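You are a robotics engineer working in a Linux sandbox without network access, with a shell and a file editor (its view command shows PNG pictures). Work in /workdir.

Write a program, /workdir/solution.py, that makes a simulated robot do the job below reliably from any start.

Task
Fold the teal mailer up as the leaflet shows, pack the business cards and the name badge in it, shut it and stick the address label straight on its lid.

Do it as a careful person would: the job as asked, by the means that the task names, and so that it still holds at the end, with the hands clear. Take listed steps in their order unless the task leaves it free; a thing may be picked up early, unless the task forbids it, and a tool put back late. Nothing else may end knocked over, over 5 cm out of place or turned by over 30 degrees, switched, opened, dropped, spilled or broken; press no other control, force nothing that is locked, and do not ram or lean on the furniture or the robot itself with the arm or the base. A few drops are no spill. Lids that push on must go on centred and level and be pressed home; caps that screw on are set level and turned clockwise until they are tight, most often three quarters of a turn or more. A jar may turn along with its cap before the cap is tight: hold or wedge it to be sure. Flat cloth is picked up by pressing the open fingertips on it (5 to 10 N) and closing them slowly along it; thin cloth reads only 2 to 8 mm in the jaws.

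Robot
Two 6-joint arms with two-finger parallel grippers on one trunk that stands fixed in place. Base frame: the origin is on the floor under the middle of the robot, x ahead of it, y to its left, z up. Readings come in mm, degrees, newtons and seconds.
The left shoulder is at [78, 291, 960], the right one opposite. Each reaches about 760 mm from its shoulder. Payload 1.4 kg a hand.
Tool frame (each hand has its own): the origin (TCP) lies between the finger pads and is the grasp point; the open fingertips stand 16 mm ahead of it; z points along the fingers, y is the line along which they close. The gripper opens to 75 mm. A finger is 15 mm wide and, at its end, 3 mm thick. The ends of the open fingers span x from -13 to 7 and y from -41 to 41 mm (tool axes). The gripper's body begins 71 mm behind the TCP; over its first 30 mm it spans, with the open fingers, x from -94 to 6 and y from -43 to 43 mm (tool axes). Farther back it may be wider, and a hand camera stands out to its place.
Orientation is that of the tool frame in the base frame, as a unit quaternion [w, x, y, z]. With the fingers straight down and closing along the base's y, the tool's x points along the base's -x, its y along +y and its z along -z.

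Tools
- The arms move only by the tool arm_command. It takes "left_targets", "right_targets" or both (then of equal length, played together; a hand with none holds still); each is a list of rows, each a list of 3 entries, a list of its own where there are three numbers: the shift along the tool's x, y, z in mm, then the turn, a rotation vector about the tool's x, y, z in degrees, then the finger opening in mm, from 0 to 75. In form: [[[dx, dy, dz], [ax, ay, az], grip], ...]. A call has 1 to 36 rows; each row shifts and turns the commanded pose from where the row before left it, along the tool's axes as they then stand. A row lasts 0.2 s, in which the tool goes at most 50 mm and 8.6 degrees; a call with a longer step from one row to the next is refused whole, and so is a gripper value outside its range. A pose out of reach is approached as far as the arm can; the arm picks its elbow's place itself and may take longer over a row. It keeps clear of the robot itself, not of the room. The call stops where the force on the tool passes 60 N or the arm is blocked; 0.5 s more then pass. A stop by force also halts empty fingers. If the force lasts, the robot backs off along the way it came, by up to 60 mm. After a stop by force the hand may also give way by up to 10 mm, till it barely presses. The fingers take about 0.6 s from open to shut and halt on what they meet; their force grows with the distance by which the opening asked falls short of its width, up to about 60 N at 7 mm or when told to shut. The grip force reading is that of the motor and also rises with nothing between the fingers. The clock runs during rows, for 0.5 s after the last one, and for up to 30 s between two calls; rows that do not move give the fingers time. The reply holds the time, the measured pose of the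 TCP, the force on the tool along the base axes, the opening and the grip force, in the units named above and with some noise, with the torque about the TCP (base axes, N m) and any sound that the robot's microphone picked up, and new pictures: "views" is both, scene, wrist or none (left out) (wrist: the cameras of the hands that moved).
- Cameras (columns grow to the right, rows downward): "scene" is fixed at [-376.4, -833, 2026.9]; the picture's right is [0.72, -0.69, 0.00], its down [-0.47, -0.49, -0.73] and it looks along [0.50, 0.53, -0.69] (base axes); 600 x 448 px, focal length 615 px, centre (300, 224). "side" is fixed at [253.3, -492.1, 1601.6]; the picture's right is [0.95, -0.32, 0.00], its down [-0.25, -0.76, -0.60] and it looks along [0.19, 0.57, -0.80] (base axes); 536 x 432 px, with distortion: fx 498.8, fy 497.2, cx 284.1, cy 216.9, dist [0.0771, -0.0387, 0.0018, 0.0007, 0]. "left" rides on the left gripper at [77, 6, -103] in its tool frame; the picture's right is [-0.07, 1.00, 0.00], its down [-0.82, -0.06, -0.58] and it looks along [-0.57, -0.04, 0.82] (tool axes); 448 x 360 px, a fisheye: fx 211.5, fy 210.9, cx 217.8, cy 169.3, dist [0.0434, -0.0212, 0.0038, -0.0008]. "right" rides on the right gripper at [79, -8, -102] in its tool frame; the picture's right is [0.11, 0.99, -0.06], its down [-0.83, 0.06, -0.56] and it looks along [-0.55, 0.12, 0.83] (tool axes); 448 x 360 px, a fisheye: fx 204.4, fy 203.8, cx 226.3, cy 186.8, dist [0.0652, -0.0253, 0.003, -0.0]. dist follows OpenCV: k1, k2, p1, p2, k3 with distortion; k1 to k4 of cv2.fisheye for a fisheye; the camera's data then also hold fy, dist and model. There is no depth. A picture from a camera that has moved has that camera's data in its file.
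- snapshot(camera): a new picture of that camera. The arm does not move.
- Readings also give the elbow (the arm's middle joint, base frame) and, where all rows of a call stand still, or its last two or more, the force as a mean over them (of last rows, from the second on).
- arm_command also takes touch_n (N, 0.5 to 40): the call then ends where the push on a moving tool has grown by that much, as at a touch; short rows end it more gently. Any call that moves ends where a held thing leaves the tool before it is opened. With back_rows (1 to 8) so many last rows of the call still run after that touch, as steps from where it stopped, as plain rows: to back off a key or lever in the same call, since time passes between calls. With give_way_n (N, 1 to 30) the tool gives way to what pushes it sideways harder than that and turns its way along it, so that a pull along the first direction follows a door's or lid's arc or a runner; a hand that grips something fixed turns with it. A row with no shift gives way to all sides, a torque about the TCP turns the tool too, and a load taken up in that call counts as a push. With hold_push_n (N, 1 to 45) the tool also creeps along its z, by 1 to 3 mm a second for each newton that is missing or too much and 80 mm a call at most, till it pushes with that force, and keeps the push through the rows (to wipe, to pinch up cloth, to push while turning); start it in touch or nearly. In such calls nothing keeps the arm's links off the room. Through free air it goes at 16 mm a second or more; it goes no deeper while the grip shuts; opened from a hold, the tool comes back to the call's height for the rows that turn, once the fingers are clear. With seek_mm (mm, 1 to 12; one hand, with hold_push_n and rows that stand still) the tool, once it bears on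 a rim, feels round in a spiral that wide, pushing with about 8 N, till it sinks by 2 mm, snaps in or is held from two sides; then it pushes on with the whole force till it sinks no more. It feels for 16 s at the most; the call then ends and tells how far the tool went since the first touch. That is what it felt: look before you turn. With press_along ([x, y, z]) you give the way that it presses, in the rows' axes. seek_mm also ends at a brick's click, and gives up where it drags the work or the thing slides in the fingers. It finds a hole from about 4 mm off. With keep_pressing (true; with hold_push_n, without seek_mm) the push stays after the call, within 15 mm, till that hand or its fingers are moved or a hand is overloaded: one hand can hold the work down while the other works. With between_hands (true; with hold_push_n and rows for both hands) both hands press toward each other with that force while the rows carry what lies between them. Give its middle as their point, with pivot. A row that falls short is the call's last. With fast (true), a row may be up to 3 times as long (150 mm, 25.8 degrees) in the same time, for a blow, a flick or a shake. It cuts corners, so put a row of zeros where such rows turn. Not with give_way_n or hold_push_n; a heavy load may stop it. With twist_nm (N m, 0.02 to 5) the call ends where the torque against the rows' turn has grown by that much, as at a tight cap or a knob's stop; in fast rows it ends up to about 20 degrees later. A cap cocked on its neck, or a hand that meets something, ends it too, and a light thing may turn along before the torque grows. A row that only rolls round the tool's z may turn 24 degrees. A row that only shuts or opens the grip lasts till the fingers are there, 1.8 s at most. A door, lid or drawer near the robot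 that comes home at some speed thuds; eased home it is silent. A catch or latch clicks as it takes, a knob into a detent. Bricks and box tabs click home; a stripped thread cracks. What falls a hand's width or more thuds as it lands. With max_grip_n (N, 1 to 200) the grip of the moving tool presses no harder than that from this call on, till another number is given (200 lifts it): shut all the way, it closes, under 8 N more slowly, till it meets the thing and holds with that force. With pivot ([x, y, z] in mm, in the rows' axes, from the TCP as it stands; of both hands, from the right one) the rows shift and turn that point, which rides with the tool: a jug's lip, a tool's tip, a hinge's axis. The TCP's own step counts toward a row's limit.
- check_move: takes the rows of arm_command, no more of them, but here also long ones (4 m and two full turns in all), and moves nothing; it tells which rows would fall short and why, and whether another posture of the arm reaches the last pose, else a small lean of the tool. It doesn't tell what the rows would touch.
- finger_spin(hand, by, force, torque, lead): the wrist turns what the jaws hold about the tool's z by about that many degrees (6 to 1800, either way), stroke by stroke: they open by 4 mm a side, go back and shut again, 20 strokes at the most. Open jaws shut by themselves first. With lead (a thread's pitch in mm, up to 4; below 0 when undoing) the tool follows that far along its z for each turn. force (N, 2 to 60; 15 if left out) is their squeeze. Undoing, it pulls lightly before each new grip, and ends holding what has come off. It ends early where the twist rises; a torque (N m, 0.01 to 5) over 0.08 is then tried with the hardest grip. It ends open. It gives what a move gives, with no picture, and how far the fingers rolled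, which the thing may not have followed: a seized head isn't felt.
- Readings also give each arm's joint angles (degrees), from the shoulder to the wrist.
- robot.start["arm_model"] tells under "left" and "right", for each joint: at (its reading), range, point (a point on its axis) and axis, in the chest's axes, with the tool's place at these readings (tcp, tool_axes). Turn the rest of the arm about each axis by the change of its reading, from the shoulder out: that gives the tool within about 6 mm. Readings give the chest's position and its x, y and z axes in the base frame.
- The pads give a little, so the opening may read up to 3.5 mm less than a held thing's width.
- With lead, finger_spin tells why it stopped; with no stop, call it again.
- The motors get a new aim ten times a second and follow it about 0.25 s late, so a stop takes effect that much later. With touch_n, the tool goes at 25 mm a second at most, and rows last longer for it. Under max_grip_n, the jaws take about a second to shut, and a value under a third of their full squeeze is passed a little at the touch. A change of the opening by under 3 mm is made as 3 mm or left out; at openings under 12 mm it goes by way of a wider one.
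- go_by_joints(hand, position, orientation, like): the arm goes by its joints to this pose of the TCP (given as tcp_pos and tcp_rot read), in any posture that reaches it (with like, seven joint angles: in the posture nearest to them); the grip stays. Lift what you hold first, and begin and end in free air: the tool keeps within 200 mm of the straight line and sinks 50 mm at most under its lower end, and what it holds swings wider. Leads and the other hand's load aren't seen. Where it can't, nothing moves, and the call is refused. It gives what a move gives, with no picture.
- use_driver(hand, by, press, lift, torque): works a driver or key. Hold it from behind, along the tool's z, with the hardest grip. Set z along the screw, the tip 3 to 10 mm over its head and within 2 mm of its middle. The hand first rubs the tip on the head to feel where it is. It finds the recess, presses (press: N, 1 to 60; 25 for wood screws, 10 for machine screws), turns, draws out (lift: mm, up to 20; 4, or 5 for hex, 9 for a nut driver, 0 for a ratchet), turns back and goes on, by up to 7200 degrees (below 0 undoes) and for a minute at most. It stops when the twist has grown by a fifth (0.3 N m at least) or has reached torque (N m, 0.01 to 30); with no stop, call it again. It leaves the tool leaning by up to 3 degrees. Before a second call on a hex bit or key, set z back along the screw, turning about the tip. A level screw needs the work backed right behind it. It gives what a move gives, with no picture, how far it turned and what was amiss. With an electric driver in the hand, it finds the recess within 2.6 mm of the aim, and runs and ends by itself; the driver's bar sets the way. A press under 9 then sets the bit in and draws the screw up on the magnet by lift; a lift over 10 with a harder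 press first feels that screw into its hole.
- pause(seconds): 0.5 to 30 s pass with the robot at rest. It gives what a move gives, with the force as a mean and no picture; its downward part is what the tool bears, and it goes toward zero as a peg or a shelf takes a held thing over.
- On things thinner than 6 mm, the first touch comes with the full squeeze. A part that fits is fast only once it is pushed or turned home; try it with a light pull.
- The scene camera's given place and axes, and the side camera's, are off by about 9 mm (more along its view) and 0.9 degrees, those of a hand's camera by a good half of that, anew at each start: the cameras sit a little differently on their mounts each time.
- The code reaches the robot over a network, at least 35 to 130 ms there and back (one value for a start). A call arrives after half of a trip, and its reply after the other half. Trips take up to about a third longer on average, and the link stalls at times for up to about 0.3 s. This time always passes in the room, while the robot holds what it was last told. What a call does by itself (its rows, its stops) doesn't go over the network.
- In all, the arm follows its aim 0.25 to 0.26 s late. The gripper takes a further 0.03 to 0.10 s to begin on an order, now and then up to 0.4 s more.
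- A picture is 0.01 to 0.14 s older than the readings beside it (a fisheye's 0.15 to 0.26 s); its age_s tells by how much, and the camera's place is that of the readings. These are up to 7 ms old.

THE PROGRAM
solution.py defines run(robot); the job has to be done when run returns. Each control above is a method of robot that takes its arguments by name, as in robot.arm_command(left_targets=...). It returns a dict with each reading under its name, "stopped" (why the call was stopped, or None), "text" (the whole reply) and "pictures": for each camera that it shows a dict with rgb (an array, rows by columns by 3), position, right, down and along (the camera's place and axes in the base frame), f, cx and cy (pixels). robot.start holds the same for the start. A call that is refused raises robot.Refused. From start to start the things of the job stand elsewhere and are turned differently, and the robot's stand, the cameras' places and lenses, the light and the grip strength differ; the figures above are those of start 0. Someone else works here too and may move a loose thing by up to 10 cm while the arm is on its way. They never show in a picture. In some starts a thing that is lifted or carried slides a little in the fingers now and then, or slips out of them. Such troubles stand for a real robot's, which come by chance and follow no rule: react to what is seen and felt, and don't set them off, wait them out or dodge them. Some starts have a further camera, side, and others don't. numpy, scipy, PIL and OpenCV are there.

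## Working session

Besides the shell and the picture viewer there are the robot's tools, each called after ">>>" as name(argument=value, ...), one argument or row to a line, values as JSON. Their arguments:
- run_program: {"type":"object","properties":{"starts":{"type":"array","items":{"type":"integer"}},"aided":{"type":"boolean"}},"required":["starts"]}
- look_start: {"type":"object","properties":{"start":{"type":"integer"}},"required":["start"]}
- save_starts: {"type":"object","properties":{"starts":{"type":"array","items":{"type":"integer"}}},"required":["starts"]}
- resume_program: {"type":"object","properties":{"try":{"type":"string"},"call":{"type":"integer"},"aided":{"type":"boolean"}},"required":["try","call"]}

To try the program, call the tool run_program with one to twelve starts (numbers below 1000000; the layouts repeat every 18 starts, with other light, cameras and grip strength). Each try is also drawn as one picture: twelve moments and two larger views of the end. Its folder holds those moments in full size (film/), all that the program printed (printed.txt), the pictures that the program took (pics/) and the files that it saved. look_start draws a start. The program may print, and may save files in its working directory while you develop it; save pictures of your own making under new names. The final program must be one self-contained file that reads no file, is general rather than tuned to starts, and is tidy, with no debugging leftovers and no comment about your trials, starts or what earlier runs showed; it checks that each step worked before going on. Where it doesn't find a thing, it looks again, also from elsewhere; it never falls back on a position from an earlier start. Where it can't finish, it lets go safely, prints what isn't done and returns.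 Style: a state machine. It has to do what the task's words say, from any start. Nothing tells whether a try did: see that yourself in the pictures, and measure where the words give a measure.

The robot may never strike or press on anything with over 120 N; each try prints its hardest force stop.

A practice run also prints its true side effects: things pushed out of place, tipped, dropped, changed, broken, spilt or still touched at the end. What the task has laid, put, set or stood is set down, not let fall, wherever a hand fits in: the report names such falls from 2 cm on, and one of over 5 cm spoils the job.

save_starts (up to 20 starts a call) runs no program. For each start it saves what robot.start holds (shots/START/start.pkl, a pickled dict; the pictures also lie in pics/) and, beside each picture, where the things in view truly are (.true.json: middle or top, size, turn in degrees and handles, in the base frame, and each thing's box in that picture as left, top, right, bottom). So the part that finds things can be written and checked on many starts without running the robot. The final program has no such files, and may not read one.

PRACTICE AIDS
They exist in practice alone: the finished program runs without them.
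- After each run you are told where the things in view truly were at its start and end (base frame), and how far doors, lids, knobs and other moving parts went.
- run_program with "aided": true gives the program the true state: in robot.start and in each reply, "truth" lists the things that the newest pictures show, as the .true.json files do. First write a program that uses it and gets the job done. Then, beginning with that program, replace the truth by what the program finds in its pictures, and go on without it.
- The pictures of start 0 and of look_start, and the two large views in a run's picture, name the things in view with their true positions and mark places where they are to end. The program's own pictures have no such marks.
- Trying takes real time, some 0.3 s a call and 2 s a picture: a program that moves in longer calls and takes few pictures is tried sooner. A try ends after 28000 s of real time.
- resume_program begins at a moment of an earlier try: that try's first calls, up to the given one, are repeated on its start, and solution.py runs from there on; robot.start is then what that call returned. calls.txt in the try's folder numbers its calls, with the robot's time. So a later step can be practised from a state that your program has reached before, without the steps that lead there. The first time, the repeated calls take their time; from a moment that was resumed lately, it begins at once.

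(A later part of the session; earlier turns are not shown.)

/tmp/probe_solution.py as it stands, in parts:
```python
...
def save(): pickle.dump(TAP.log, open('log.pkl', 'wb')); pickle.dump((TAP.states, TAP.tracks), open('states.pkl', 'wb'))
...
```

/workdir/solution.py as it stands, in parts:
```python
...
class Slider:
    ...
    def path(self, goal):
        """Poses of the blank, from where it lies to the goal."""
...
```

View /tmp/end_a.png

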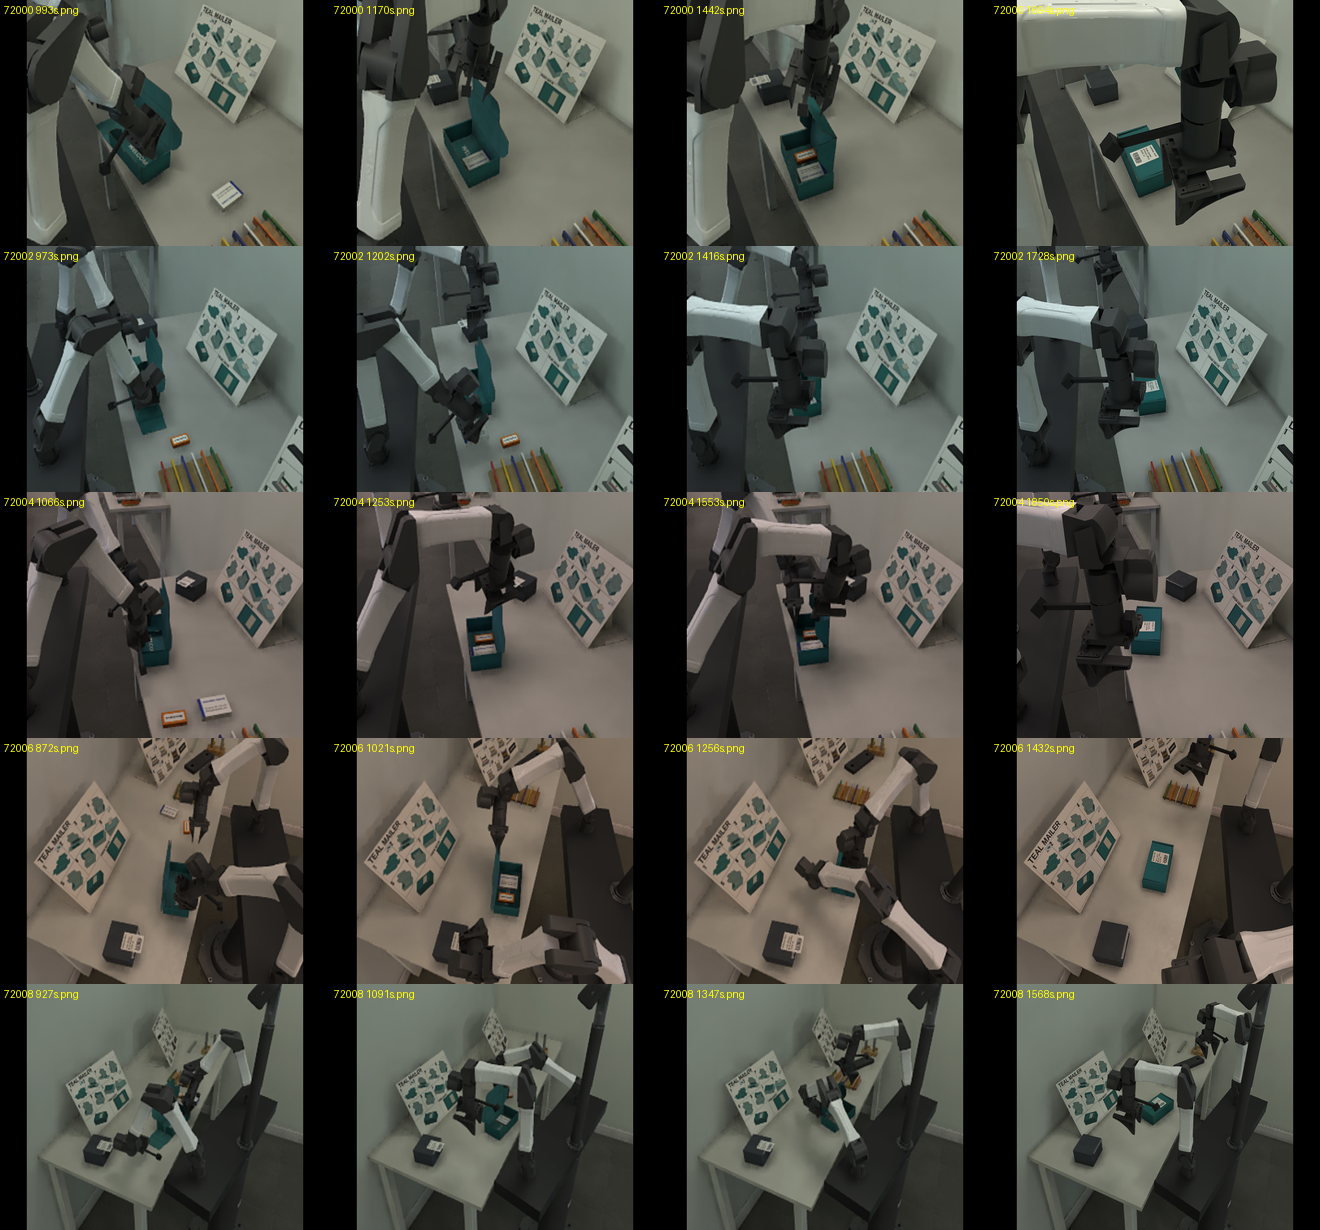

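View /tmp/end_b.png

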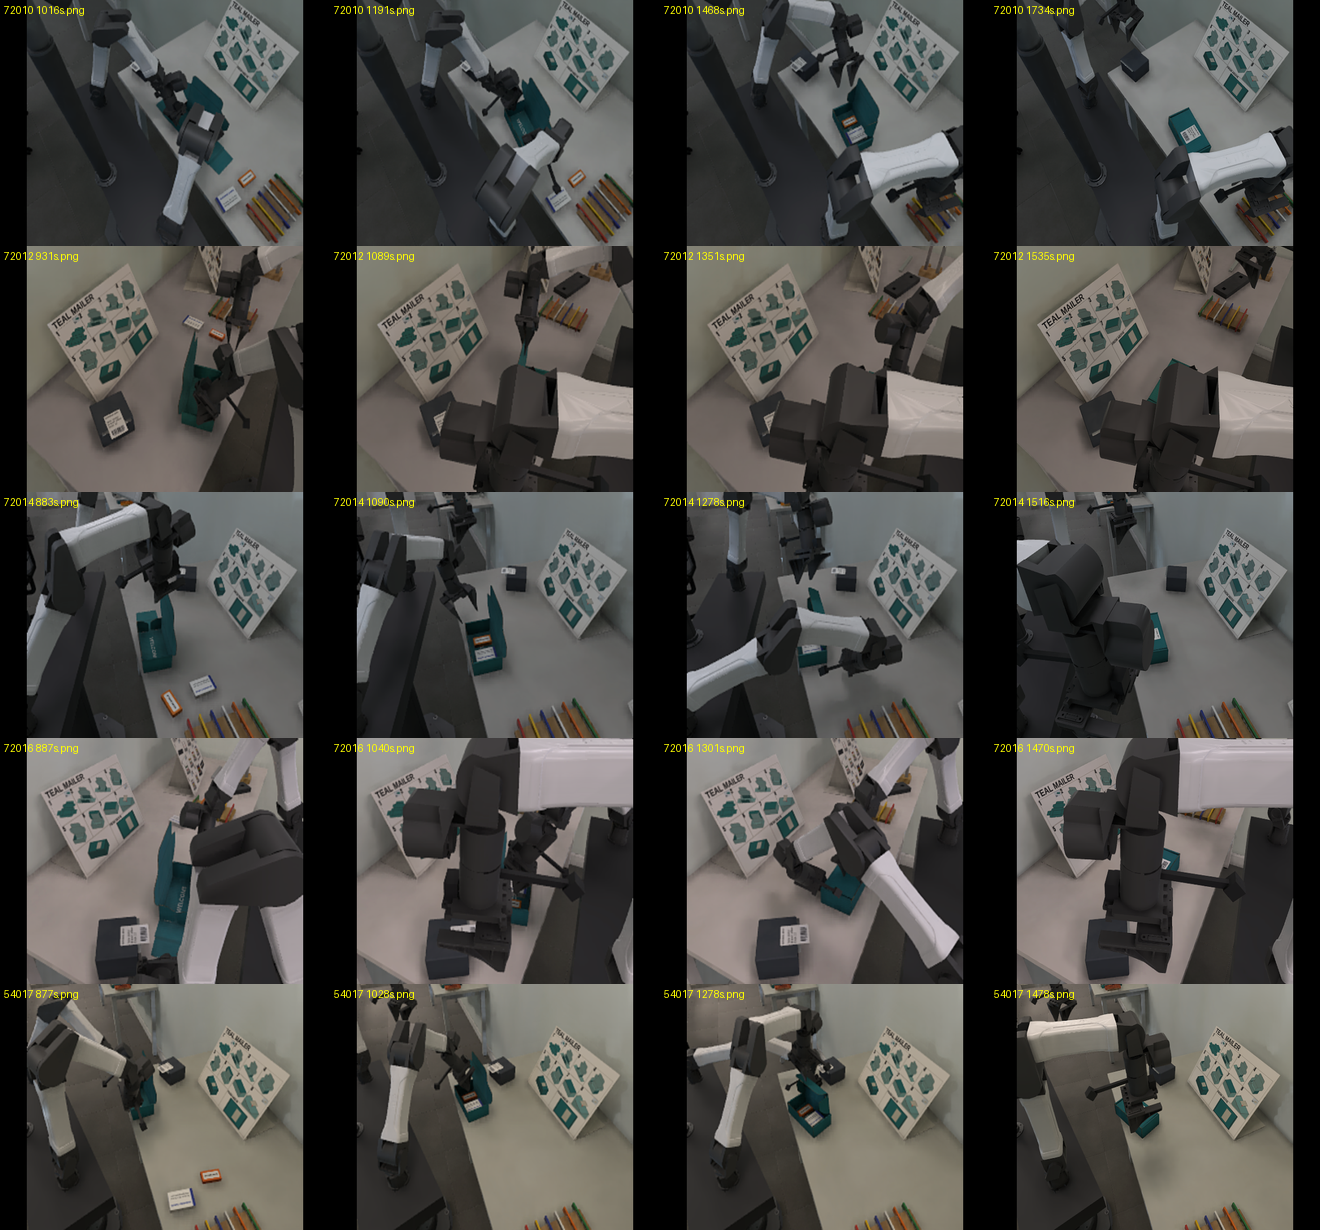

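```bash
cd /workdir/runs; python3 - <<'E'
import glob,os
from PIL import Image, ImageDraw, ImageEnhance
ds=sorted(glob.glob('175_*'))+sorted(glob.glob('176_*'))
W,H=300,241
im=Image.new('RGB',(W*5,H*4))
for i,d in enumerate(ds):
    fs=[f for f in glob.glob(d+'/pics/*.png') if 'left' in f or 'right' in f]
    fs.sort(key=lambda f:int(os.path.basename(f).split('_')[0]))
    p=Image.open(fs[-1]).convert('RGB').resize((W,H),Image.LANCZOS)
    p=ImageEnhance.Brightness(p).enhance(1.4)
    ImageDraw.Draw(p).text((4,4),d.split('start')[1]+' '+os.path.basename(fs[-1]),fill=(255,255,0))
    im.paste(p,((i%5)*W,(i//5)*H))
im.save('/tmp/end_c.png')
E
cd /workdir; md5sum solution.py runs/175_start54001/solution.py runs/176_start72016/solution.py; grep -nE "open\(|pickle|truth|imwrite|\.save\(|^import|^from" solution.py; grep -niE "trial|earlier run|start [0-9]|debug|TODO" solution.py; grep -n "print(" solution.py
```

```text
6ffc79d2932ab8a1e44a1970abe95b55  solution.py
6ffc79d2932ab8a1e44a1970abe95b55  runs/175_start54001/solution.py
6ffc79d2932ab8a1e44a1970abe95b55  runs/176_start72016/solution.py
7:import functools
8:import itertools
9:from collections import Counter, namedtuple
11:import cv2
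12:import numpy as np
13:from scipy import ndimage, optimize
14:from scipy.sparse import csgraph, csr_matrix
15:from scipy.spatial.transform import Rotation
992:    """One arm: what it was told, what it reads, and how its readings differ from the truth."""
1334:            print(f'the {hand} hand goes on from where it reads: {refusal}')
2235:            print(f'{self.state}: {setback}')
2248:        print('Not done:', ', '.join(STATES[STATES.index(self.state):]).replace('_', ' '))
2253:                print(f'letting go: {setback}')
2525:                print('lay_out_blank: something lies where a fingertip came down')
2709:            print('Not done: the lid has come open.')
2712:            print(f'Not done: the label sits {abs(askew):.0f} degrees askew.')
```

View /tmp/end_c.png

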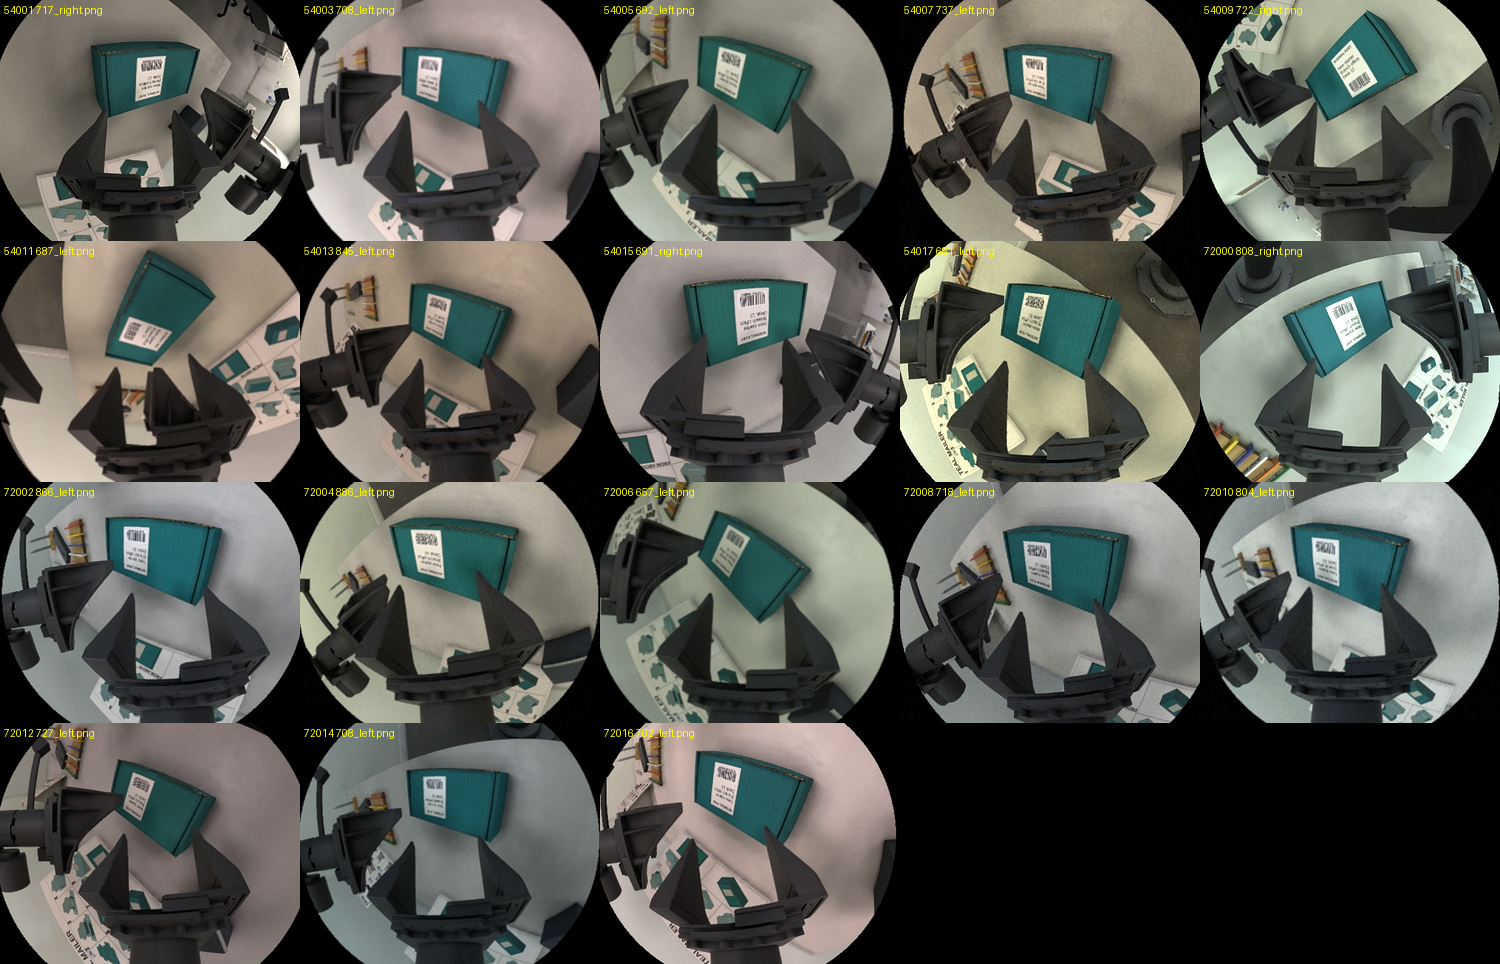

